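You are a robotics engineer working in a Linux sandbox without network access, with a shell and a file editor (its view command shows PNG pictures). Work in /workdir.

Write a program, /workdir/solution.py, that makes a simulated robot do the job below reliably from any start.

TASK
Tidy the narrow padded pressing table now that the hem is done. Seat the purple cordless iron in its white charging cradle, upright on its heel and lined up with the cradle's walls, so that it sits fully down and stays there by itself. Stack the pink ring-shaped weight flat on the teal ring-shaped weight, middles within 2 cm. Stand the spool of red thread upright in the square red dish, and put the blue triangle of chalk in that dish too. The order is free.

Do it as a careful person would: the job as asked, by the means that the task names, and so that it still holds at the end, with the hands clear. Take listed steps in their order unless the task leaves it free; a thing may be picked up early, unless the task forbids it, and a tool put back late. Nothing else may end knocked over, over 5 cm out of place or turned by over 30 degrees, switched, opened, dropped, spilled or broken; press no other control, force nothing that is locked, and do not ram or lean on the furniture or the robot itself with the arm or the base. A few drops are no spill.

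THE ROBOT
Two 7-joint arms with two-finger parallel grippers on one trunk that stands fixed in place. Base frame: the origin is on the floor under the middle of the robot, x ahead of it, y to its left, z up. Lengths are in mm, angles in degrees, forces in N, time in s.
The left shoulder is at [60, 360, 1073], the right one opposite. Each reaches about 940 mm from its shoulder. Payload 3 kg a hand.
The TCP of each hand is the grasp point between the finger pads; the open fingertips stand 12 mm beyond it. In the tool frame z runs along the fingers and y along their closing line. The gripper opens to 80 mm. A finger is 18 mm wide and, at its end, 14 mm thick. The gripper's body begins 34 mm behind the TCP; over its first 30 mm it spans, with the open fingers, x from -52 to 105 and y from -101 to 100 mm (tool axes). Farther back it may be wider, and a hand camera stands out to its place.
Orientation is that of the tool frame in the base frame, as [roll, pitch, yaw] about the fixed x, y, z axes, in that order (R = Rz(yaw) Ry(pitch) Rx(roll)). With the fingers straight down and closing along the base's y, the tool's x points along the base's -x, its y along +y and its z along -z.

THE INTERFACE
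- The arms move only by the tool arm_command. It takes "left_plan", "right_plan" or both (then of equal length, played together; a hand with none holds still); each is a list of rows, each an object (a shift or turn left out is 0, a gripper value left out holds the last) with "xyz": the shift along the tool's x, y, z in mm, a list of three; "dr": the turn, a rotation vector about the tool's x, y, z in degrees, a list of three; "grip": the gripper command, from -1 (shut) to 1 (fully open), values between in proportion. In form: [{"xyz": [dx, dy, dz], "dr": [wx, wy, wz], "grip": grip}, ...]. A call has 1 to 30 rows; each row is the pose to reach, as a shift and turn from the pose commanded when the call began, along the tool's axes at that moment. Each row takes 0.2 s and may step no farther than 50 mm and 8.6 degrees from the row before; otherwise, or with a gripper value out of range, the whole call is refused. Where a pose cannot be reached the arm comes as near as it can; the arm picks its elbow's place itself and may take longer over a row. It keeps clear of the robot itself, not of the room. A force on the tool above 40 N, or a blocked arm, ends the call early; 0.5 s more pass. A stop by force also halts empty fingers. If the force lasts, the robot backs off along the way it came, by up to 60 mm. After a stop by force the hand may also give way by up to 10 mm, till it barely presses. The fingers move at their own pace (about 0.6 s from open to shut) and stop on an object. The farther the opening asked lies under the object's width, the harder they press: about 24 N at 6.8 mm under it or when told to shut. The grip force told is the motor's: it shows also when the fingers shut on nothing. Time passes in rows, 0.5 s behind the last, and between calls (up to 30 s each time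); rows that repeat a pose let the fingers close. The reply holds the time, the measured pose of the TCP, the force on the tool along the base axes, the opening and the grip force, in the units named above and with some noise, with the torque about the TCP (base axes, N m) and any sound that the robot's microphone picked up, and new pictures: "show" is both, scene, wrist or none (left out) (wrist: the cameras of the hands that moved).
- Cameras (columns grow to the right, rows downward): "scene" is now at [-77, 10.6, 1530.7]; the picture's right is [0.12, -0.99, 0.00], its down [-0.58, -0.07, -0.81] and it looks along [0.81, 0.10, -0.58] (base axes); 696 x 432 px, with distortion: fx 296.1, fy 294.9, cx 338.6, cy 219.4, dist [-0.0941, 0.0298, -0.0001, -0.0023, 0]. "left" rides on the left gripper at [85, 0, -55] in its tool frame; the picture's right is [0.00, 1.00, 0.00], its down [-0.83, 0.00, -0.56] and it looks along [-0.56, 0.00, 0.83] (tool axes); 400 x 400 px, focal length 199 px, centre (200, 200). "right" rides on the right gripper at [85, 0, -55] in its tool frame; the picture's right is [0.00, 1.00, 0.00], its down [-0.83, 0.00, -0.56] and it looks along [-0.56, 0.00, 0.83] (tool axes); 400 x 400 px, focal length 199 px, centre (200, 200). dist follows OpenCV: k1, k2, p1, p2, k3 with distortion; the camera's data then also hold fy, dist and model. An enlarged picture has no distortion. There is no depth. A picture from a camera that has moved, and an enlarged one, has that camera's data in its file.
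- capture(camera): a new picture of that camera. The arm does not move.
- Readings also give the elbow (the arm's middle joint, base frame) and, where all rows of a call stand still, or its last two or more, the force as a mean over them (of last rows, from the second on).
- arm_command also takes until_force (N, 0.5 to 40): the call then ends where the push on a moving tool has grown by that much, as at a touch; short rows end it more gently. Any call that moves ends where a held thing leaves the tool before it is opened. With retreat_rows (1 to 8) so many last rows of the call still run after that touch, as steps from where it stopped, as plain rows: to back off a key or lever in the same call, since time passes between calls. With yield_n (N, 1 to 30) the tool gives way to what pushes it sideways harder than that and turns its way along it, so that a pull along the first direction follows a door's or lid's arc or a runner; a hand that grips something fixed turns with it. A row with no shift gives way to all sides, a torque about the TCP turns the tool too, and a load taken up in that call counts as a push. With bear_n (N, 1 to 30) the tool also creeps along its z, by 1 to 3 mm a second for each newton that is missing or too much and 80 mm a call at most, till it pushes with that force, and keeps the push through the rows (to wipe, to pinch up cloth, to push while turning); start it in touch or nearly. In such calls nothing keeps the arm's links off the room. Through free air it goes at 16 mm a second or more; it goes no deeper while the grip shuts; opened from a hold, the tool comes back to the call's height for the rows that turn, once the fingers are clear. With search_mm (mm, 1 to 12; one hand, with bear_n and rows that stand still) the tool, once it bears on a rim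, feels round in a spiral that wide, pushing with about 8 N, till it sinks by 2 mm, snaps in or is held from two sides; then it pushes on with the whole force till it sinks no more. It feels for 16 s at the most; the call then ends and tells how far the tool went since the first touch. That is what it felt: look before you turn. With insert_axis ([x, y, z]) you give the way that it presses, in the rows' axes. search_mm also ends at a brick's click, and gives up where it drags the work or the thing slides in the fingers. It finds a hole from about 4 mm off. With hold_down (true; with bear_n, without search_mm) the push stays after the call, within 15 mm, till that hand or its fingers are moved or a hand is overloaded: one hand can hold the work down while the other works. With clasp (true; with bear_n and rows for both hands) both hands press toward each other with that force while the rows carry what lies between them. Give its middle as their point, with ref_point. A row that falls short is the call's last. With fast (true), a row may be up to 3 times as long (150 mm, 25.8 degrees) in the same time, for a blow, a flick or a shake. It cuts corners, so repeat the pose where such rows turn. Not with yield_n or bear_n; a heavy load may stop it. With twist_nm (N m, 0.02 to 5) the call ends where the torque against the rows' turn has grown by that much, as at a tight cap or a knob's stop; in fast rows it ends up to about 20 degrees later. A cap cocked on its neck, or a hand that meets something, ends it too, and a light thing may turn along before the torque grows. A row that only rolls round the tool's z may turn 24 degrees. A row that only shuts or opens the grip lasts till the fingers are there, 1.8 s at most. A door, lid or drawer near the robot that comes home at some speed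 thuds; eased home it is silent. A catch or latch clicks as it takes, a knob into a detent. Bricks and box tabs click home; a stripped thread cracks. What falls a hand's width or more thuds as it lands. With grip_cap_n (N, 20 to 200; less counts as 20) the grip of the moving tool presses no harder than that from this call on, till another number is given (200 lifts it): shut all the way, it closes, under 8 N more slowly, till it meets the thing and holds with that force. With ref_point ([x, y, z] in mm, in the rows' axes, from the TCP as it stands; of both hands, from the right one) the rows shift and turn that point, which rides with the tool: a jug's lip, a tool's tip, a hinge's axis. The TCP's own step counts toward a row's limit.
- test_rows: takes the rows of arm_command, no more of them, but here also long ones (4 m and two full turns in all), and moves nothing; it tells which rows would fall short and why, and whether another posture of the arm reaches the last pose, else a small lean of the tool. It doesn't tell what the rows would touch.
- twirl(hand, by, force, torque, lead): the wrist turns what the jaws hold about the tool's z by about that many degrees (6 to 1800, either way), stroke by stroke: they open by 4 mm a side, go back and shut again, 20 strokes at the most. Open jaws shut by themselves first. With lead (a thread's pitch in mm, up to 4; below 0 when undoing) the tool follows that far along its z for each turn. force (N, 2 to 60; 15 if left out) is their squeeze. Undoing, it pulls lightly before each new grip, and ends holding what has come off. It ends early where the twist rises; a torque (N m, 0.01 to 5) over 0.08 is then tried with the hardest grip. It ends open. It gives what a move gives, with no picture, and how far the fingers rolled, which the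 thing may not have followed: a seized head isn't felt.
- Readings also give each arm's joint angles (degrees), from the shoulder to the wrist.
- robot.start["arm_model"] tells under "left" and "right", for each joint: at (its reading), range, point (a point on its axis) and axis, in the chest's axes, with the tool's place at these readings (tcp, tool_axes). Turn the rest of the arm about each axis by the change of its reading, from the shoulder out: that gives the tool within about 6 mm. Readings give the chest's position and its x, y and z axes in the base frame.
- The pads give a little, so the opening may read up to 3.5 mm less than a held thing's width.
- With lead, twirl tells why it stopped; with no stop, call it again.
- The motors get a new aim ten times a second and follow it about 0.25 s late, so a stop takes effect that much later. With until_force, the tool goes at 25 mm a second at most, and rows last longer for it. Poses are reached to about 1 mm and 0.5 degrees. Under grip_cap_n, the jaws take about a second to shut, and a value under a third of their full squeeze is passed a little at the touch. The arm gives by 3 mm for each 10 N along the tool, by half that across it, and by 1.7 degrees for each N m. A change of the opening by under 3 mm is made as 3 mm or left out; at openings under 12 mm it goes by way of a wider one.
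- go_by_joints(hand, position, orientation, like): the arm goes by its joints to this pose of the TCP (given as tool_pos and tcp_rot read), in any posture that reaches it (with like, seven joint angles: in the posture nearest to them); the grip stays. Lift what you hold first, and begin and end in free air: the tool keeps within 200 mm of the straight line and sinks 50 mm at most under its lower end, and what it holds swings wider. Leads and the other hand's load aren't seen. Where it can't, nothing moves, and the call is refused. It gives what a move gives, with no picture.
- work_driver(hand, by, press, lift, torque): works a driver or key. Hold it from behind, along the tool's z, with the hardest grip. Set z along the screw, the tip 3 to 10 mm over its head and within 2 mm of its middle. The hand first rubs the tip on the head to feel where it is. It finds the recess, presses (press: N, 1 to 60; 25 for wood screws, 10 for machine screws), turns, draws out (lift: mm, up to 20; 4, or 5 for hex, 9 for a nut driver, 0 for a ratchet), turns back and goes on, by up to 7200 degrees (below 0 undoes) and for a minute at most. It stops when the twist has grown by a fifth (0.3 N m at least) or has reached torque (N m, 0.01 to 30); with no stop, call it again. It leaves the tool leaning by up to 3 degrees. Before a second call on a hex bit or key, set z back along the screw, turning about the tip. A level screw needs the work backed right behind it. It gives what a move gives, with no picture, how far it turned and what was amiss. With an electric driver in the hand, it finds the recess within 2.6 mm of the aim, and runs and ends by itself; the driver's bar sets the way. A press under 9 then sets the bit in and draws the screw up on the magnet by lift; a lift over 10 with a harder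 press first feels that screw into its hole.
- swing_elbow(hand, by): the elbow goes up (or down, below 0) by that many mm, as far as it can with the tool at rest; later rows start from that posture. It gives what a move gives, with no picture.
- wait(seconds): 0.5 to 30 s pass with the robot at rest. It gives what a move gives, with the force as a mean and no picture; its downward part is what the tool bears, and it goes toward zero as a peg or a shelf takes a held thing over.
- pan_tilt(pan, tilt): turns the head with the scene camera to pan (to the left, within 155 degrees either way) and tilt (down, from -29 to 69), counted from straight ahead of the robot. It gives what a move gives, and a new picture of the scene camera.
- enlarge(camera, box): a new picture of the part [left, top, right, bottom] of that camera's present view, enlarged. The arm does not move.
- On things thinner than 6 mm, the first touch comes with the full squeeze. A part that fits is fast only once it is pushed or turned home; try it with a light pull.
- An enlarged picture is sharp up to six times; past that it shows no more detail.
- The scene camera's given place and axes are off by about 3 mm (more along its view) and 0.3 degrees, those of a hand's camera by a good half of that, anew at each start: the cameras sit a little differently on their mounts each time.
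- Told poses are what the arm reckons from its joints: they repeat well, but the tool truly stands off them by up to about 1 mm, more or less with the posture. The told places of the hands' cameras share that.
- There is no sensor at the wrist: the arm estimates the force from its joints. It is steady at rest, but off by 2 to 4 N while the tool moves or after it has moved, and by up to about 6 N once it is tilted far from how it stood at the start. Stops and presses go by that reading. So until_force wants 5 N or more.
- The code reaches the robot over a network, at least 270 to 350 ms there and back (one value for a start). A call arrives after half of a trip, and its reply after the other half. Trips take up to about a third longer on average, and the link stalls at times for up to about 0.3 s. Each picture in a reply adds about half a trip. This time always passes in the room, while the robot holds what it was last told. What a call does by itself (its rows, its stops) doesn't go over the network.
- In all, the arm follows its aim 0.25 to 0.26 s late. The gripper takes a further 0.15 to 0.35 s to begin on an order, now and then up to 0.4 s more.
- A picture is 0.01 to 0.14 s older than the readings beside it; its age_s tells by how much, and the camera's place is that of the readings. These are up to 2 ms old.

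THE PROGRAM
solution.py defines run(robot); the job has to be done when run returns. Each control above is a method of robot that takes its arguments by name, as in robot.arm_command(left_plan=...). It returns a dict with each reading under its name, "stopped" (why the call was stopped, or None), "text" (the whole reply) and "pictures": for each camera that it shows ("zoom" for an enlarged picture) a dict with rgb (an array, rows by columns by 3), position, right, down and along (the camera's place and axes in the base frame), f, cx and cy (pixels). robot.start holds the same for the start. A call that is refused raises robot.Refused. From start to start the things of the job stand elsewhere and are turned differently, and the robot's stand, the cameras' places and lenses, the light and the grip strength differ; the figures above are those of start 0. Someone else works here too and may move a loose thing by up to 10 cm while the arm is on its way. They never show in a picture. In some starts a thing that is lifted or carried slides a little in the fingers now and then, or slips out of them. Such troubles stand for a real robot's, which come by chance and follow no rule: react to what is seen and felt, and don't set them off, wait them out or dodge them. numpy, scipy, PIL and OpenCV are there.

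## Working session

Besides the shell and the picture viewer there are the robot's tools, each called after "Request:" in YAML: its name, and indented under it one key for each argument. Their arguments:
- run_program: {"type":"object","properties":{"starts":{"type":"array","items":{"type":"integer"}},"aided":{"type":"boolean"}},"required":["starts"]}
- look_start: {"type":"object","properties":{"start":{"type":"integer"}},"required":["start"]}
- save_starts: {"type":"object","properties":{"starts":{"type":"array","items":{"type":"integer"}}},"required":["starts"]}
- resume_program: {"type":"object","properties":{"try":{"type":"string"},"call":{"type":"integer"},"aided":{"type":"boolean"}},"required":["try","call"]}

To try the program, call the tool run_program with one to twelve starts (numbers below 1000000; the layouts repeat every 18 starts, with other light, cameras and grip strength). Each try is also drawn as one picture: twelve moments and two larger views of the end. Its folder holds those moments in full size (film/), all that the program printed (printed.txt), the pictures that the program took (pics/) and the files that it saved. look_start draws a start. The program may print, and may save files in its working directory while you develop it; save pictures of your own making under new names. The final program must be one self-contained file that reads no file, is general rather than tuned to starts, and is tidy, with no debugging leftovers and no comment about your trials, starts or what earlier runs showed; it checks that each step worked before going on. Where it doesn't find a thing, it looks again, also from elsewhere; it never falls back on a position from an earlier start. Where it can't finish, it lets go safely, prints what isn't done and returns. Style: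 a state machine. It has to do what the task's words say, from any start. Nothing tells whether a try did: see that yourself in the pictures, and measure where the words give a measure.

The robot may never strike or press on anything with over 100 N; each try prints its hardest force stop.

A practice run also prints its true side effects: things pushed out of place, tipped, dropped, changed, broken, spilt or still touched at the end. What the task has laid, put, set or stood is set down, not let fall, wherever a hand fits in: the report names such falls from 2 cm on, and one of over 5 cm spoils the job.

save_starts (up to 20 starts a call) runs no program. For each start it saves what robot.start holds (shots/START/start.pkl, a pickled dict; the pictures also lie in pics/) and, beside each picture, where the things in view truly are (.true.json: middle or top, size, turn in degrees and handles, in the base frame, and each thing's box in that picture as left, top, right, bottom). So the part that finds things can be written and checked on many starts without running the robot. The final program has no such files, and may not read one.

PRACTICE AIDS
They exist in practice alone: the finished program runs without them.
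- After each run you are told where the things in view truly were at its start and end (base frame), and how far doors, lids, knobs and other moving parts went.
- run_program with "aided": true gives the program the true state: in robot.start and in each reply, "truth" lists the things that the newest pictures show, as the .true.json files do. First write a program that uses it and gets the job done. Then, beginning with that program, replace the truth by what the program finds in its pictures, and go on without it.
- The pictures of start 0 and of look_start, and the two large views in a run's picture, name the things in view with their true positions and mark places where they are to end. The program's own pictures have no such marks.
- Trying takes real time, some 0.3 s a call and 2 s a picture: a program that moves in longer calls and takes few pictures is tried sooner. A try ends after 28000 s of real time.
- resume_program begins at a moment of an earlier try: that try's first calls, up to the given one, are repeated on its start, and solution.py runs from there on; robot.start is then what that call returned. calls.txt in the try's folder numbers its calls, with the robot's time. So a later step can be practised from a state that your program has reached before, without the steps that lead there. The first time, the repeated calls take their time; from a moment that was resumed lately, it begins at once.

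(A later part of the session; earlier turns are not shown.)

View /tmp/m0.png

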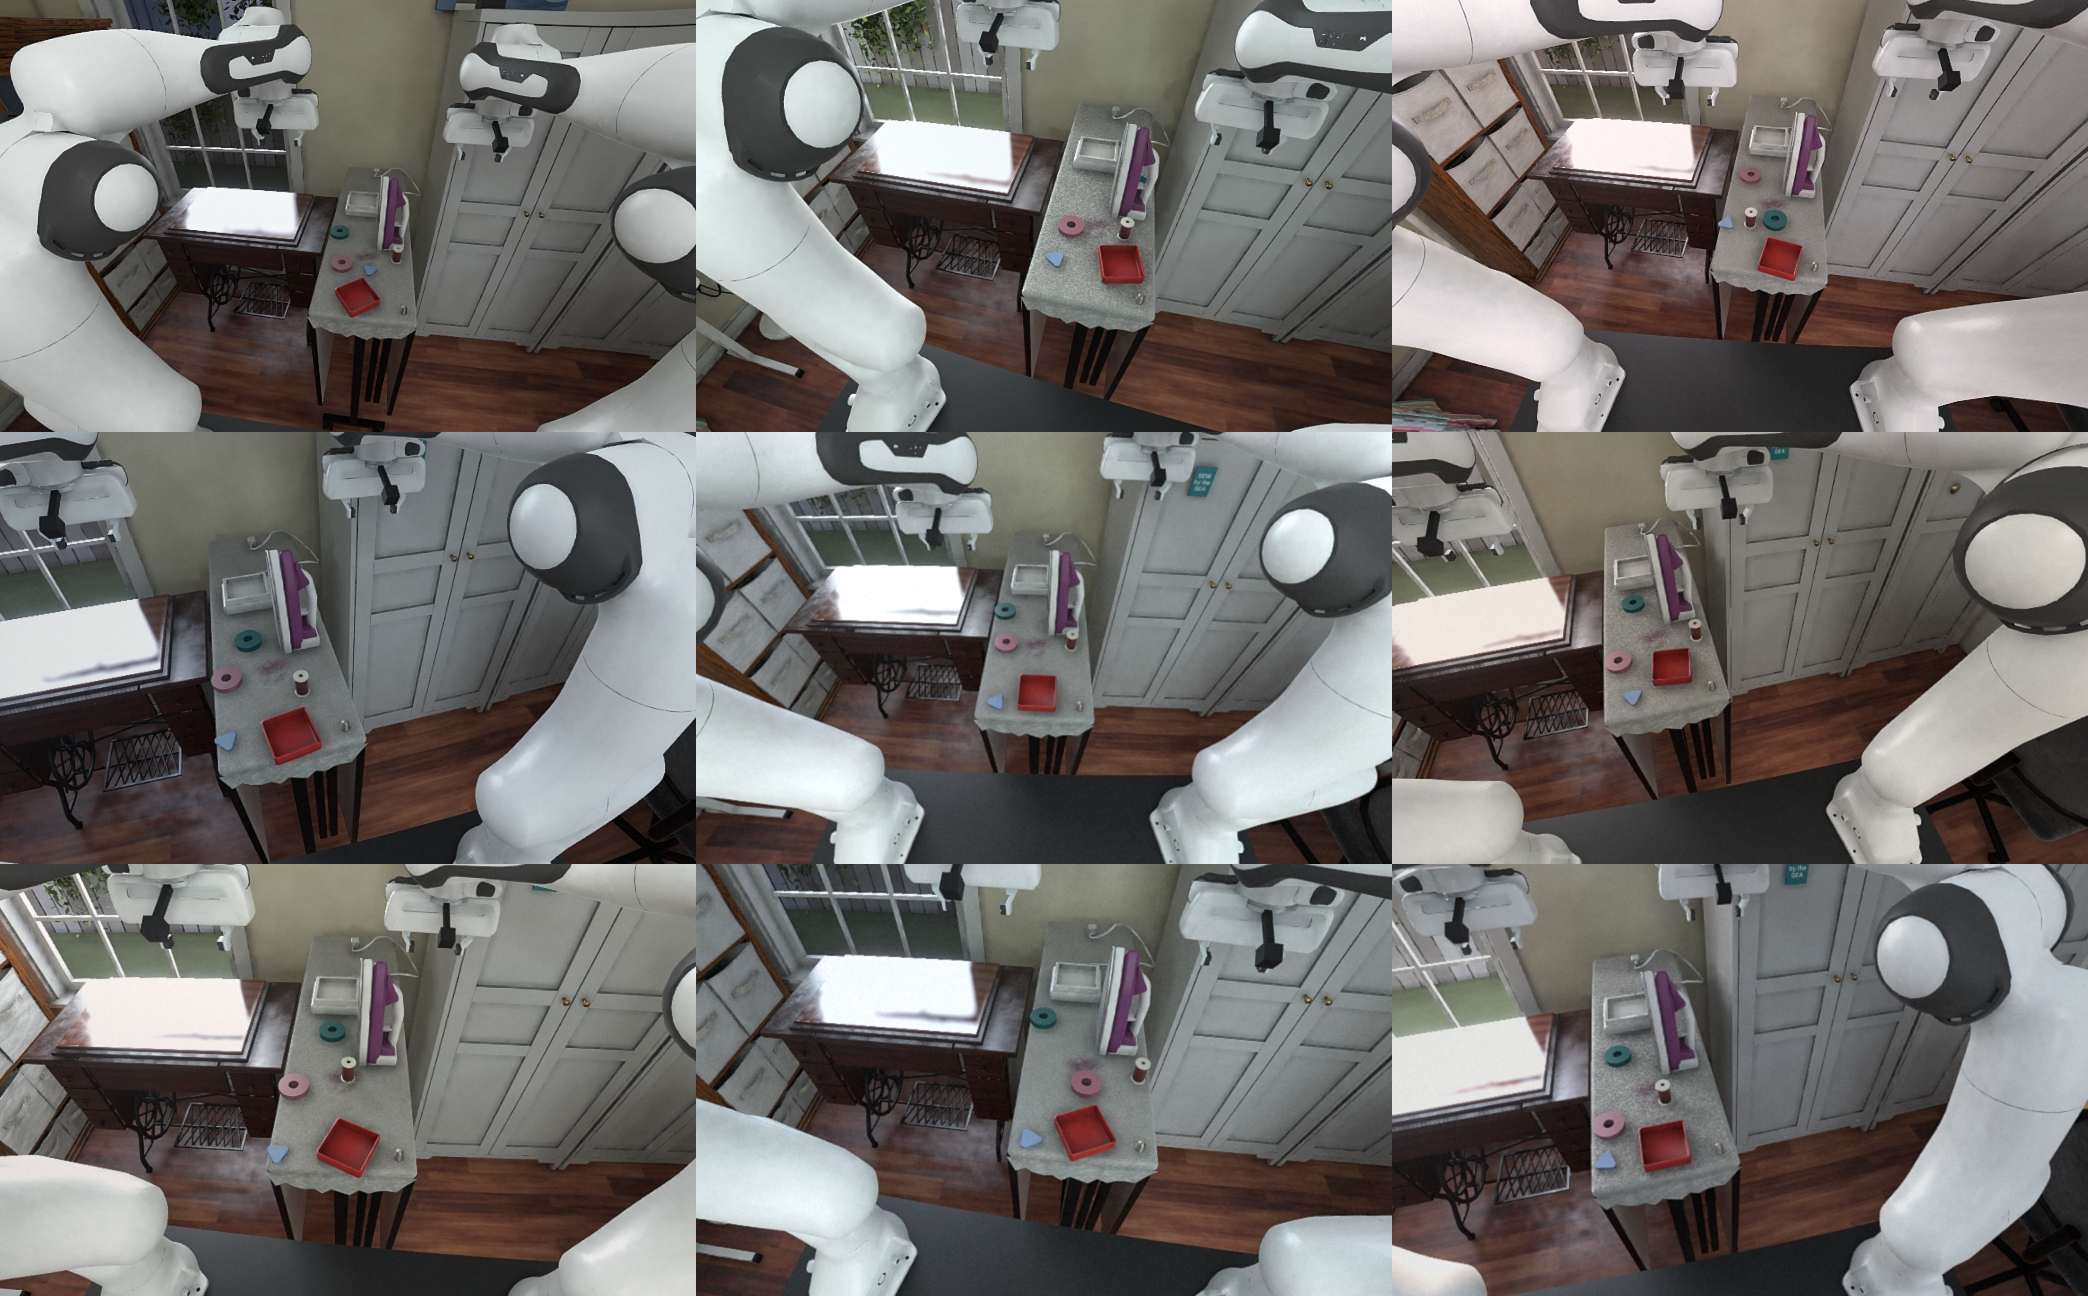

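View /tmp/m1.png

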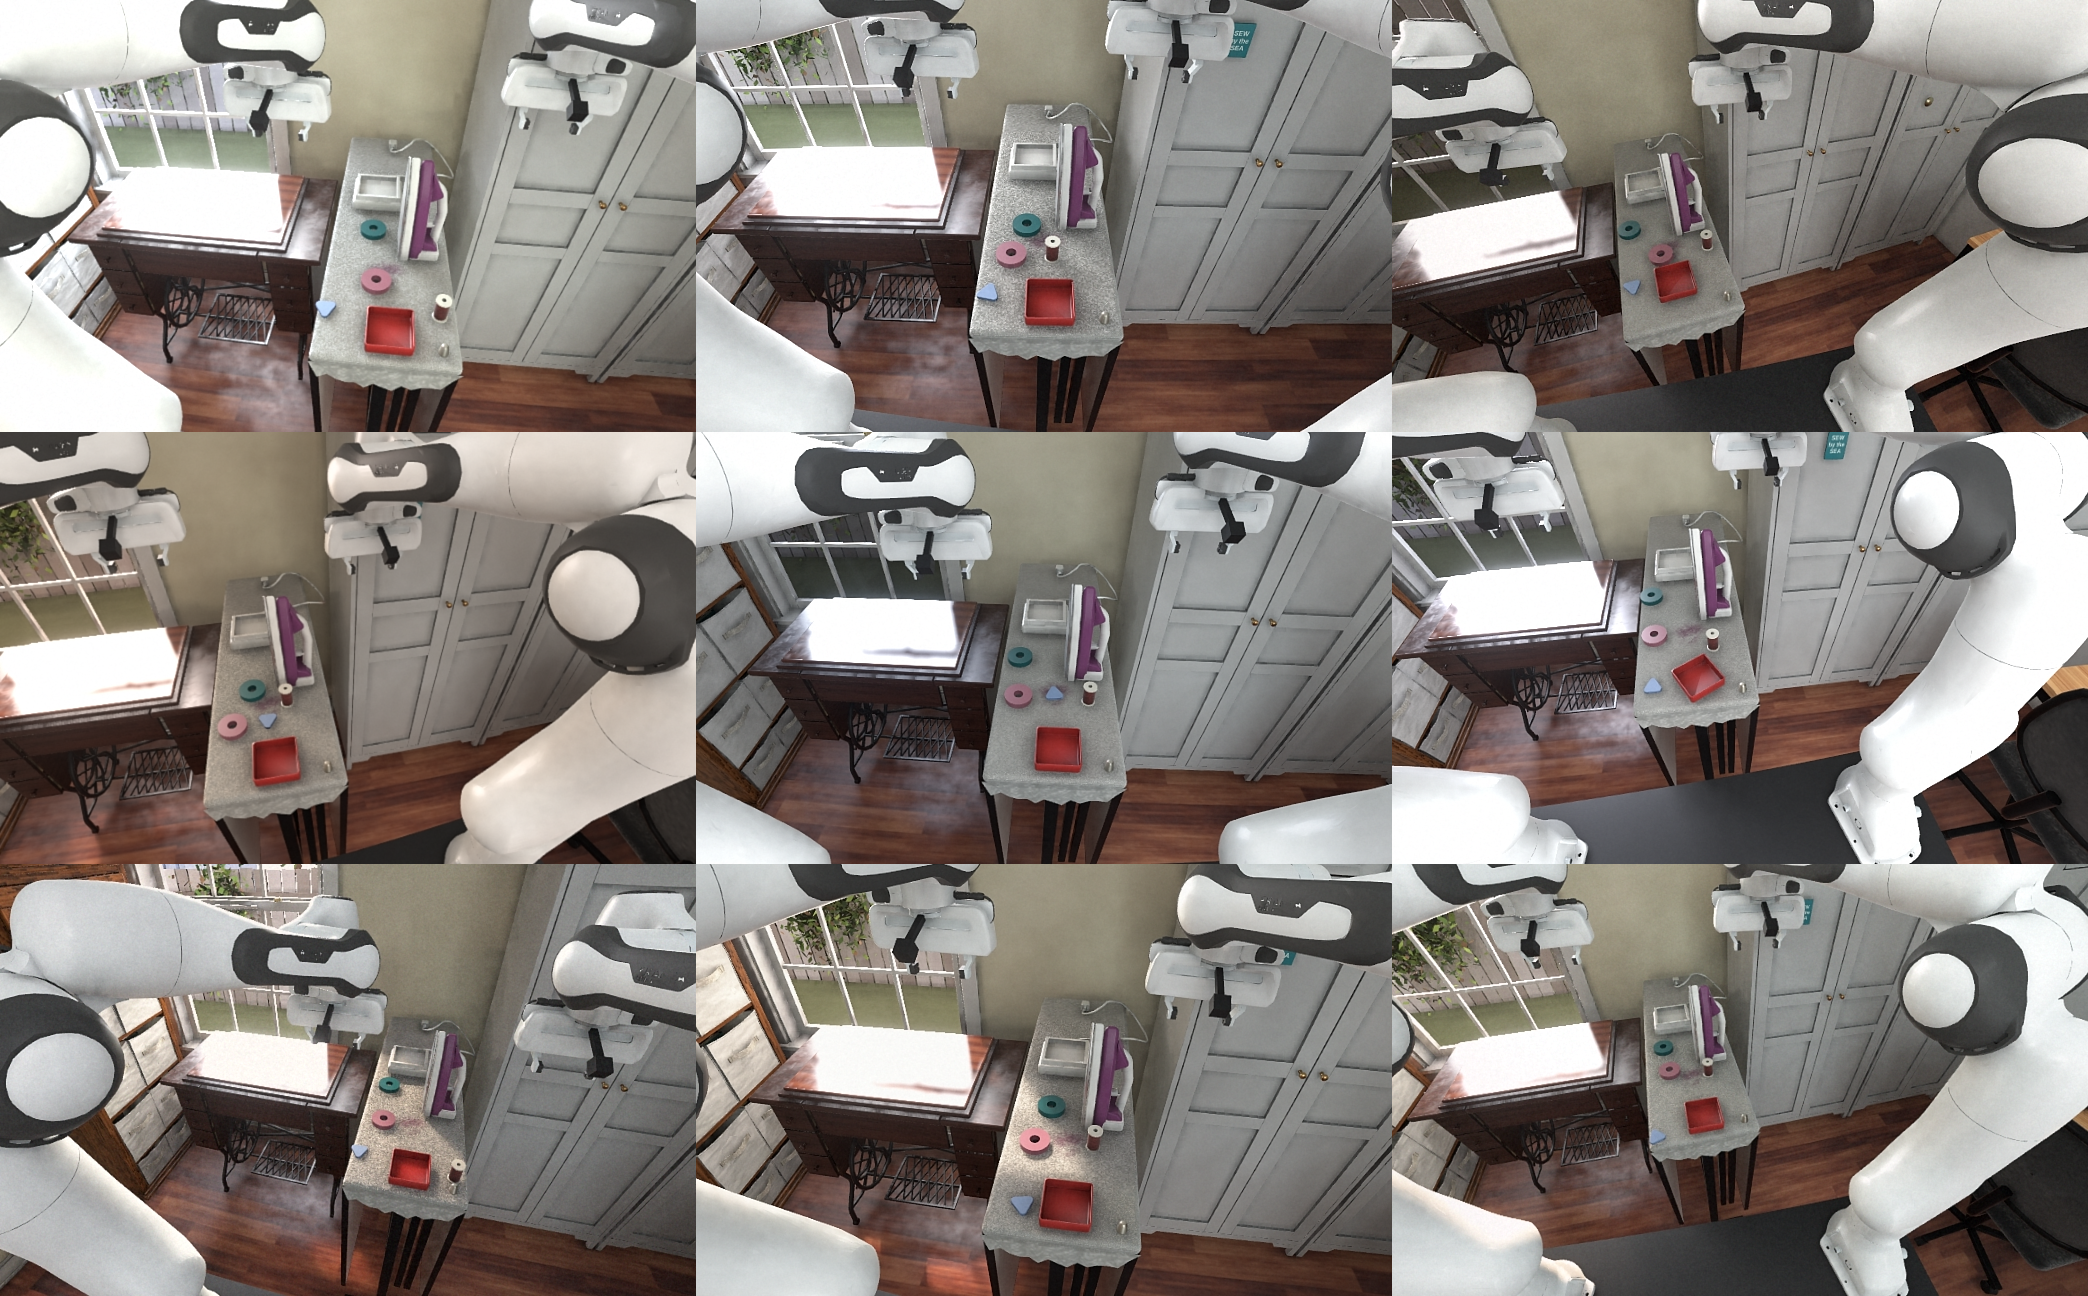

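```bash
mkdir -p /workdir/dev && cd /workdir && cat > dev/base.py <<'EOF'
import pickle
import numpy as np, cv2
from scipy.spatial.transform import Rotation as Rot

def rpy(r): return Rot.from_euler('xyz', r, degrees=True).as_matrix()
def unit(v): v=np.asarray(v,float); return v/np.linalg.norm(v)
def frame(z, x):
    z=unit(z); x=np.asarray(x,float); x=unit(x-z*(x@z)); return np.column_stack([x,np.cross(z,x),z])
def Rz(a): return Rot.from_euler('z',a,degrees=True).as_matrix()
DOWN=frame([0,0,-1],[-1,0,0])
CAM_P=np.array([85,0,-55.]); CAM_R=np.array([[0,1,0],[-0.826,0,-0.564],[-0.564,0,0.826]]).T
class B:
    def __init__(s, robot):
        s.r=robot; s.last=robot.start; s.n=0; s.log=[]
    def pose(s,h): return np.array(s.last[h+'_tool_pos']), rpy(s.last[h+'_tcp_rot'])
    def rows(s,h,p,R,step=45,ang=8,grip=None):
        p0,R0=s.pose(h); d=R0.T@(np.asarray(p)-p0); w=Rot.from_matrix(R0.T@R).as_rotvec(degrees=True)
        n=max(1,int(np.ceil(max(np.linalg.norm(d)/step,np.linalg.norm(w)/ang))))
        rows=[{'xyz':list(d*k/n),'dr':list(w*k/n)} for k in range(1,n+1)]
        if grip is not None:
            for r in rows: r['grip']=grip
        return rows
    def move(s,h,p,R,step=45,ang=8,grip=None,**kw):
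        while True:
            rows=s.rows(h,p,R,step,ang,grip)
            s.last=s.r.arm_command(**{h+'_plan':rows[:30]},**kw)
            if len(rows)<=30 or s.last['stopped']: break
        q,Q=s.pose(h)
        print('move',h,np.round(p,1),'err',np.round(q-p,1),'ang',round(np.degrees(Rot.from_matrix(Q.T@R).magnitude()),1),'F',s.last[h+'_force'],'T',s.last[h+'_wrist_torque'],'w',s.last[h+'_gripper_width'],s.last[h+'_finger_force'],'q',s.last[h+'_joint angles'],s.last['stopped'])
        return s.last
    def grip(s,h,g,**kw):
        s.last=s.r.arm_command(**{h+'_plan':[{'grip':g},{'grip':g},{'grip':g}]},**kw)
        print('grip',s.last[h+'_gripper_width'],s.last[h+'_finger_force'],s.last[h+'_force'])
    def keep(s,name,r,cam):
        pic=r['pictures'][cam]
        pickle.dump({'pic':pic,'truth':r.get('truth'),'read':{k:v for k,v in r.items() if k not in('pictures','truth')}},open(name+'.pkl','wb'))
        return pic
    def cap(s,cam,name):
        return s.keep(name,s.r.capture(camera=cam),cam)
    def zoom(s,cam,box,name):
        return s.keep(name,s.r.enlarge(camera=cam,box=[int(b) for b in box]),'zoom')
    def look(s,h,eye,at,up):
        z=unit(np.asarray(at,float)-eye); up=np.asarray(up,float); d=-unit(up-z*(up@z)); C=np.column_stack([np.cross(d,z),d,z])
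        R=C@np.linalg.inv(CAM_R); U,_,Vt=np.linalg.svd(R); R=U@Vt
        return s.move(h,np.asarray(eye)-R@CAM_P,R)
def proj(pic,P):
    d=np.atleast_2d(P)-pic['position']; z=d@pic['along']; x=d@pic['right']/z; y=d@pic['down']/z
    if 'dist' in pic:
        k1,k2,p1,p2,k3=pic['dist']; r2=x*x+y*y; g=1+k1*r2+k2*r2*r2+k3*r2**3
        x,y=x*g+2*p1*x*y+p2*(r2+2*x*x), y*g+p1*(r2+2*y*y)+2*p2*x*y
    return np.column_stack([pic['f']*x+pic['cx'],pic.get('fy',pic['f'])*y+pic['cy']])
def truth(r,name):
    return [t for t in r['truth'] if t['name']==name]
EOF
cat > dev/e1.py <<'EOF'
def run(robot):
    b=B(robot)
    print(robot.start['truth'] if 'truth' in robot.start else None)
    I=np.array([677,-66,897.]); C=np.array([879,32,897.])
    sc=robot.start['pictures']['scene']
    u,v=proj(sc,I+[0,0,125])[0]; b.zoom('scene',[u-58,v-45,u+58,v+45],'s_iron')
    u,v=proj(sc,C+[0,0,30])[0]; b.zoom('scene',[u-58,v-36,u+58,v+36],'s_cradle')
    u,v=proj(sc,[600,0,900])[0]; b.zoom('scene',[u-120,v-90,u+120,v+90],'s_all')
    # left hand above the cradle
    b.move('left',[880,100,1260],DOWN)
    b.move('left',[880,70,1150],DOWN); p=b.cap('left','l_cradle')
    u,v=proj(p,C+[0,0,30])[0]; b.zoom('left',[u-70,v-70,u+70,v+70],'l_cradle_z')
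    b.move('left',[800,150,1260],DOWN)
    b.look('left',np.array([640,240,1150.]),I+[0,0,125],[0,0,-1]) if False else None
    b.move('left',[600,300,1260],DOWN)
    # right hand: from the robot's side, from the right, from above
    b.move('right',[450,-300,1240],DOWN)
    b.move('right',[450,-150,1150],frame([0.3,0,-1],[-1,0,0])); p=b.cap('right','r_front0')
    b.move('right',[430,-66,1100],frame([0.7,0,-1],[-1,0,0])); p=b.cap('right','r_front')
    u,v=proj(p,I+[0,0,125])[0]; b.zoom('right',[u-100,v-100,u+100,v+100],'r_front_z')
    b.move('right',[500,-250,1150],frame([0.3,0.3,-1],[-1,-1,0]))
    b.move('right',[600,-270,1100],frame([0.2,0.7,-1],[-0.3,-1,0])); p=b.cap('right','r_side')
    u,v=proj(p,I+[0,0,125])[0]; b.zoom('right',[u-100,v-100,u+100,v+100],'r_side_z')
    b.move('right',[677,-250,1080],frame([0,0.8,-1],[0,-1,0])); p=b.cap('right','r_side2')
    u,v=proj(p,I+[0,0,125])[0]; b.zoom('right',[u-100,v-100,u+100,v+100],'r_side2_z')
    b.cap('scene','s2')
EOF
cat dev/base.py dev/e1.py > solution.py
```

```text
(no output)
```

Request:
run_program:
  starts: [0]
  aided: true

```text
start 0: the program ran to its end; ended at 23 s after 23 calls; force stops 0; side effects: none; picture: runs/002_start0/film.png
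truly, at the start (base frame, mm): cordless iron middle [677.0, -66.0, 1022.0], turned -91.0 degrees; iron charging base top [879.0, 32.0, 927.0], turned -91.0 degrees; pattern weight middle [561.0, 80.0, 904.0], turned -91.0 degrees; pattern weight middle [712.0, 105.0, 904.0], turned 83.0 degrees; thread spool middle [599.0, -84.0, 923.0], turned 6.0 degrees; red sorting dish middle [434.0, 25.0, 909.0], turned 125.0 degrees; tailors chalk middle [547.0, -8.0, 901.0], turned -161.0 degrees; cordless iron heat dial middle [677.0, -81.0, 982.0], turned to 0.0 degrees (shut 0.0, open 180.0); thimble middle [406.0, -96.0, 909.0], turned -91.0 degrees
truly, at the end (base frame, mm): cordless iron middle [677.0, -66.0, 1022.0], turned -91.0 degrees; iron charging base top [879.0, 32.0, 927.0], turned -91.0 degrees; pattern weight middle [561.0, 80.0, 904.0], turned -91.0 degrees; pattern weight middle [712.0, 105.0, 904.0], turned 83.0 degrees; thread spool middle [599.0, -84.0, 923.0], turned 6.0 degrees; red sorting dish middle [434.0, 25.0, 909.0], turned 125.0 degrees; tailors chalk middle [547.0, -8.0, 901.0], turned -161.0 degrees; cordless iron heat dial middle [677.0, -81.0, 982.0], turned to 0.0 degrees (shut 0.0, open 180.0); thimble middle [406.0, -96.0, 909.0], turned -91.0 degrees; left leaf's pull-out prop middle [749.0, 11.0, 834.0], slid to 0.0 (shut 0.0, open 160.0); iron charging base middle [879.0, 32.0, 919.0], turned -91.0 degrees; left locker left door middle [897.0, -442.0, 825.0], turned to 0.0 degrees (shut 0.0, open 100.0); right leaf's pull-out prop middle [868.0, -12.0, 834.0], slid to 0.0 (shut 0.0, open 160.0); drop-leaf table middle [809.0, -1.0, 463.0], turned -91.0 degrees
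truly, parts that move: cordless iron heat dial turns from 0 (shut) to 180 (open) degrees: 0 at the start, 0 to 0 on the way, 0 at the end; left locker left door turns from 0 (shut) to 100 (open) degrees: 0 at the start, 0 to 0 on the way, 0 at the end; left leaf's pull-out prop slides from 0 (shut) to 160 (open) mm: 0 at the start, 0 to 0 on the way, 0 at the end; right leaf's pull-out prop slides from 0 (shut) to 160 (open) mm: 0 at the start, 0 to 0 on the way, 0 at the end
centre': [712.0, 105.0, 904.0], 'size': [64.0, 64.0, 14.0], 'yaw': 83.0, 'tilt': 0, 'foot_top_z': [897.0, 911.0]}, {'name': 'thread spool', 'centre': [599.0, -84.0, 923.0], 'size': [31.0, 27.0, 52.0], 'yaw': 6.0, 'tilt': 0, 'foot_top_z': [897.0, 949.0]}, {'name': 'red sorting dish', 'centre': [434.0, 25.0, 909.0], 'size': [90.0, 90.0, 25.0], 'yaw': 125.0, 'tilt': 0, 'foot_top_z': [897.0, 922.0]}, {'name': 'tailors chalk', 'centre': [547.0, -8.0, 901.0], 'size': [41.0, 38.0, 8.0], 'yaw': -161.0, 'tilt': 0, 'foot_top_z': [897.0, 905.0]}, {'name': 'cordless iron heat dial', 'centre': [677.0, -81.0, 982.0], 'handles': [[677.0, -83.0, 982.0]], 'moves': 'turns', 'axis': [0.02, 1.0, 0.0], 'pivot': [677.0, -71.0, 982.0], 'now': 0.0, 'shut_open': [0.0, 180.0]}, {'name': 'thimble', 'centre': [406.0, -96.0, 909.0], 'size': [20.0, 17.0, 23.0], 'yaw': -91.0, 'tilt': 0, 'foot_top_z': [897.0, 920.0]}]
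move left [ 880  100 1260] err [-152.2   83.5   -0.2] ang 0.2 F [0.2, -1.3, 0.7] T [0.0, 0.04, 0.02] w 80.0 0.0 q [12.5, 40.8, 6.3, 29.5, -4.2, 109.7, 15.9] None
move left [ 880   70 1150] err [-151.3  111.4  107.2] ang 0.1 F [-0.5, -0.5, -0.3] T [0.14, 0.08, -0.07] w 80.0 0.1 q [13.0, 42.3, 5.8, 27.0, -4.1, 110.7, 15.9] None
move left [ 800  150 1260] err [-71.3  31.4  -3. ] ang 0.1 F [-0.3, -1.5, -0.7] T [0.07, 0.1, 0.2] w 80.0 0.1 q [13.1, 41.1, 5.0, 29.4, -3.4, 109.5, 15.8] None
move left [ 600  300 1260] err [ 0.   0.1 -0.8] ang 0.3 F [1.1, -0.6, -2.0] T [-0.02, 0.24, 0.18] w 80.0 0.1 q [3.9, -2.6, 2.2, 93.9, 0.3, 88.4, 6.2] None
move right [ 450 -300 1240] err [-0.1 -0.3 -0.8] ang 0.2 F [1.2, 0.9, -1.3] T [-0.3, 0.12, 0.17] w 80.0 0.1 q [5.2, -29.4, 2.6, 123.1, 1.4, 86.1, 7.4] None
move right [ 450 -150 1150] err [-1.2 -0.2  0.3] ang 0.4 F [2.1, 0.0, -0.3] T [-0.03, 0.17, 0.21] w 80.0 0.1 q [9.6, -31.0, 19.1, 140.3, 2.3, 54.6, 26.1] None
move right [ 430  -66 1100] err [1.2 0.5 0.4] ang 0.4 F [-0.6, -2.6, 0.4] T [0.29, -0.09, 0.3] w 80.0 0.0 q [3.1, -31.6, 39.0, 149.7, -7.7, 29.1, 48.7] None
move right [ 500 -250 1150] err [ 0.9  0.  -0.4] ang 0.6 F [0.5, 0.9, 1.5] T [-0.08, 0.12, 0.18] w 80.0 0.1 q [28.7, -30.5, -16.6, 142.5, 5.6, 47.5, -35.7] None
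move right [ 600 -270 1100] err [-0.5 -0.1  0.5] ang 0.2 F [2.3, -2.0, -1.0] T [0.14, 0.1, 0.05] w 80.0 0.1 q [47.3, -8.3, -44.8, 126.6, 36.1, 52.8, -91.6] None
move right [ 677 -250 1080] err [ 0.9 -0.2 -1. ] ang 0.1 F [1.4, -0.7, 1.0] T [-0.12, 0.07, 0.12] w 80.0 0.0 q [39.8, 18.8, -45.4, 102.3, 53.9, 76.8, -113.8] None
```

```bash
cd /workdir && ls runs/002_start0 runs/002_start0/* && cat runs/002_start0/calls.txt | cut -c1-200 | head -40
```

```text
runs/002_start0/calls.txt
runs/002_start0/film.png
runs/002_start0/l_cradle.pkl
runs/002_start0/l_cradle_z.pkl
runs/002_start0/printed.txt
runs/002_start0/r_front.pkl
runs/002_start0/r_front0.pkl
runs/002_start0/r_front_z.pkl
runs/002_start0/r_side.pkl
runs/002_start0/r_side2.pkl
runs/002_start0/r_side2_z.pkl
runs/002_start0/r_side_z.pkl
runs/002_start0/s2.pkl
runs/002_start0/s_all.pkl
runs/002_start0/s_cradle.pkl
runs/002_start0/s_iron.pkl
runs/002_start0/solution.py

runs/002_start0:
calls.txt
film
film.png
l_cradle.pkl
l_cradle_z.pkl
pics
printed.txt
r_front.pkl
r_front0.pkl
r_front_z.pkl
r_side.pkl
r_side2.pkl
r_side2_z.pkl
r_side_z.pkl
s2.pkl
s_all.pkl
s_cradle.pkl
s_iron.pkl
solution.py

runs/002_start0/film:
00_0s.png
01_5s.png
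02_5s.png
03_10s.png
04_10s.png
05_17s.png
06_17s.png
07_22s.png
08_22s.png
09_23s.png
10_23s.png
11_23s.png

runs/002_start0/pics:
000_left.json
000_left.png
000_right.json
000_right.png
000_scene.json
000_scene.png
001_zoom.json
001_zoom.png
002_zoom.json
002_zoom.png
003_zoom.json
003_zoom.png
006_left.json
006_left.png
007_zoom.json
007_zoom.png
014_right.json
014_right.png
016_right.json
016_right.png
017_zoom.json
017_zoom.png
021_right.json
021_right.png
022_zoom.json
022_zoom.png
024_right.json
024_right.png
025_zoom.json
025_zoom.png
027_scene.json
027_scene.png
1 0.2 s enlarge
2 0.7 s enlarge
3 1.2 s enlarge
4 3.3 s arm_command
5 4.4 s arm_command
6 4.7 s capture
7 5.2 s enlarge
8 6.4 s arm_command
9 8.5 s arm_command
10 10.3 s arm_command
11 11.9 s arm_command
12 12.2 s capture
13 13.8 s arm_command
14 14.2 s capture
15 14.7 s enlarge
16 17.0 s arm_command
17 18.6 s arm_command
18 19.0 s capture
19 19.6 s enlarge
20 21.4 s arm_command
21 21.8 s capture
22 22.2 s enlarge
23 22.7 s capture
```

View /workdir/runs/002_start0/film.png

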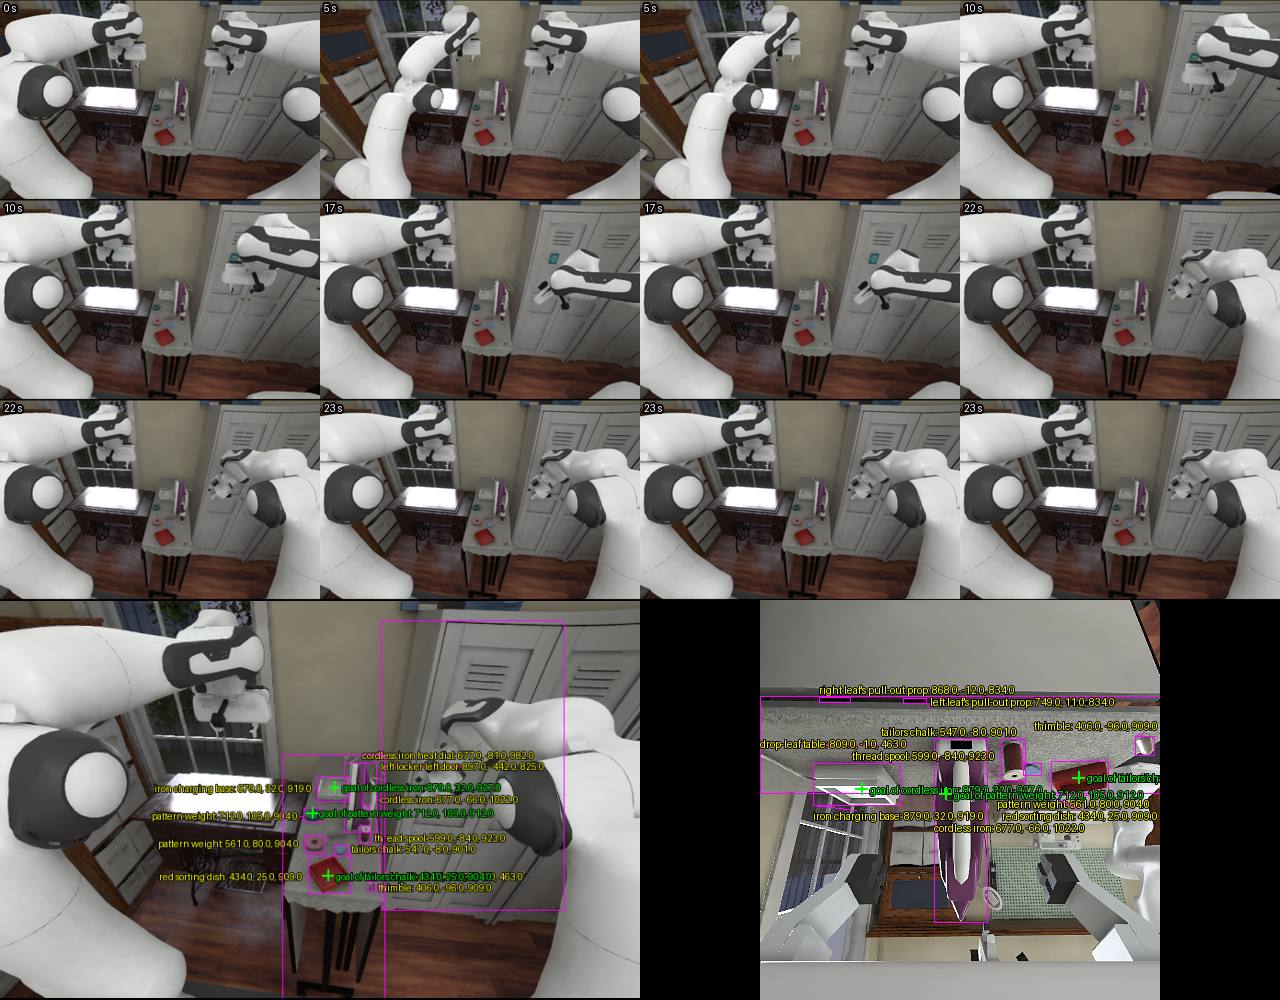

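```bash
cd /workdir && cat > dev/mont.py <<'EOF'
import sys
from PIL import Image, ImageDraw
def mont(files,out,cols=3,size=None):
    ims=[Image.open(f).convert('RGB') for f in files]
    if size: ims=[i.resize((size,int(i.height*size/i.width)),Image.LANCZOS) for i in ims]
    w=max(i.width for i in ims); h=max(i.height for i in ims)
    rows=(len(ims)+cols-1)//cols
    W=Image.new('RGB',(w*cols,h*rows))
    for k,i in enumerate(ims):
        W.paste(i,((k%cols)*w,(k//cols)*h)); ImageDraw.Draw(W).text(((k%cols)*w+3,(k//cols)*h+3),'/'.join(files[k].split('/')[-3:]),fill=(255,255,0))
    W.save(out)
if __name__=='__main__':
    mont(sys.argv[4:],sys.argv[1],int(sys.argv[2]),int(sys.argv[3]) or None)
EOF
P=runs/002_start0/pics; python3 -c "
from PIL import Image; import glob
for f in sorted(glob.glob('$P/*zoom.png')): print(f, Image.open(f).size)"; cat $P/001_zoom.json; python3 dev/mont.py /tmp/a.png 3 0 $P/001_zoom.png $P/002_zoom.png $P/007_zoom.png $P/017_zoom.png $P/022_zoom.png $P/025_zoom.png
```

```text
runs/002_start0/pics/001_zoom.png (696, 434)
runs/002_start0/pics/002_zoom.png (696, 434)
runs/002_start0/pics/003_zoom.png (696, 434)
runs/002_start0/pics/007_zoom.png (400, 400)
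runs/002_start0/pics/017_zoom.png (400, 400)
runs/002_start0/pics/022_zoom.png (400, 400)
runs/002_start0/pics/025_zoom.png (400, 400)
{"position": [-77.0, 10.5, 1530.7], "right": [0.1204, -0.9927, 0.0], "down": [-0.5798, -0.0703, -0.8117], "along": [0.8058, 0.0977, -0.5841], "f": 1397.7, "cx": 85.9, "cy": 247.8, "age_s": 0.099}
```

View /tmp/a.png

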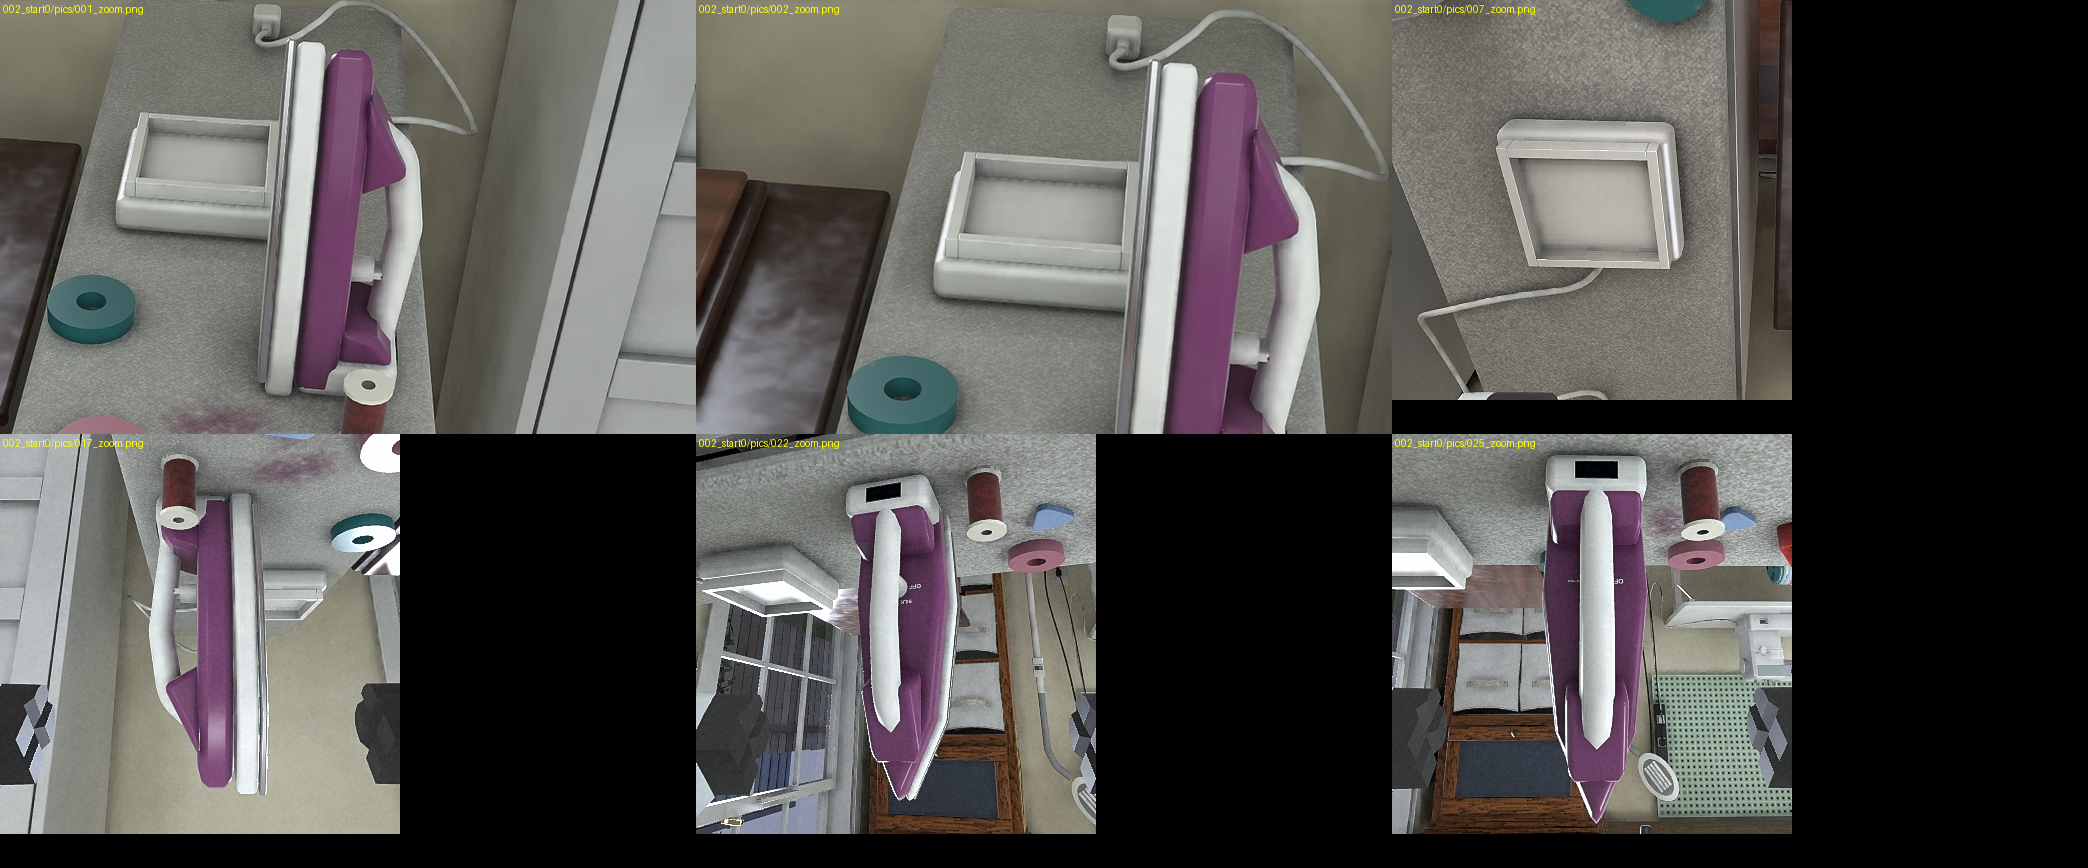

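```bash
cd /workdir && cat > dev/rect.py <<'EOF'
import sys,pickle
sys.path.insert(0,'/workdir/dev')
from base import *
def load(f): return pickle.load(open(f,'rb'))
def rectify(pic,O,U,V,ur,vr,s=3,grid=10):
    us=np.arange(ur[0],ur[1],1/s); vs=np.arange(vr[1],vr[0],-1/s)
    uu,vv=np.meshgrid(us,vs)
    P=np.asarray(O)+uu.reshape(-1,1)*np.asarray(U)+vv.reshape(-1,1)*np.asarray(V)
    px=proj(pic,P).astype(np.float32)-0.5
    im=cv2.remap(pic['rgb'],px[:,0].reshape(uu.shape),px[:,1].reshape(uu.shape),cv2.INTER_CUBIC)
    im=np.ascontiguousarray(im[:,:,::-1])
    if grid:
        ov=im.copy()
        for u in range(int(np.ceil(ur[0]/grid)*grid),int(ur[1]),grid):
            x=int(round((u-ur[0])*s)); cv2.line(ov,(x,0),(x,im.shape[0]),(0,255,255) if u%50==0 else (255,255,0),1)
        for v in range(int(np.ceil(vr[0]/grid)*grid),int(vr[1]),grid):
            y=int(round((vr[1]-v)*s)); cv2.line(ov,(0,y),(im.shape[1],y),(0,255,255) if v%50==0 else (255,255,0),1)
        im=cv2.addWeighted(im,0.7,ov,0.3,0)
        for u in range(int(np.ceil(ur[0]/50)*50),int(ur[1]),50): cv2.putText(im,str(u),(int((u-ur[0])*s)+2,12),0,0.45,(0,255,255),1)
        for v in range(int(np.ceil(vr[0]/50)*50),int(vr[1]),50): cv2.putText(im,str(v),(2,int((vr[1]-v)*s)-2),0,0.45,(0,255,255),1)
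    return im
EOF
python3 - <<'EOF'
import sys; sys.path.insert(0,'/workdir/dev')
from rect import *
D='/workdir/runs/002_start0/'
I=np.array([677,-66,897.]); R=Rz(-91); ex,ey,ez=R.T
a=rectify(load(D+'r_front_z.pkl')['pic'],I,ex,ez,(-70,70),(-15,265),3.5)
b=rectify(load(D+'s_iron.pkl')['pic'],I,ex,ez,(-70,70),(-15,265),3.5)
c=rectify(load(D+'r_side2_z.pkl')['pic'],I+35*ex,ey,ez,(-70,70),(-15,265),3.5)
d=rectify(load(D+'r_side2_z.pkl')['pic'],I-20*ex,ey,ez,(-70,70),(-15,265),3.5)
cv2.imwrite('/tmp/a.png',np.hstack([a,b,c,d]))
C=np.array([879,32,941.])
a=rectify(load(D+'l_cradle_z.pkl')['pic'],C,ex,ey,(-80,80),(-80,80),5)
b=rectify(load(D+'s_cradle.pkl')['pic'],C,ex,ey,(-80,80),(-80,80),5)
cv2.imwrite('/tmp/b.png',np.hstack([a,b]))
EOF
```

```text
(no output)
```

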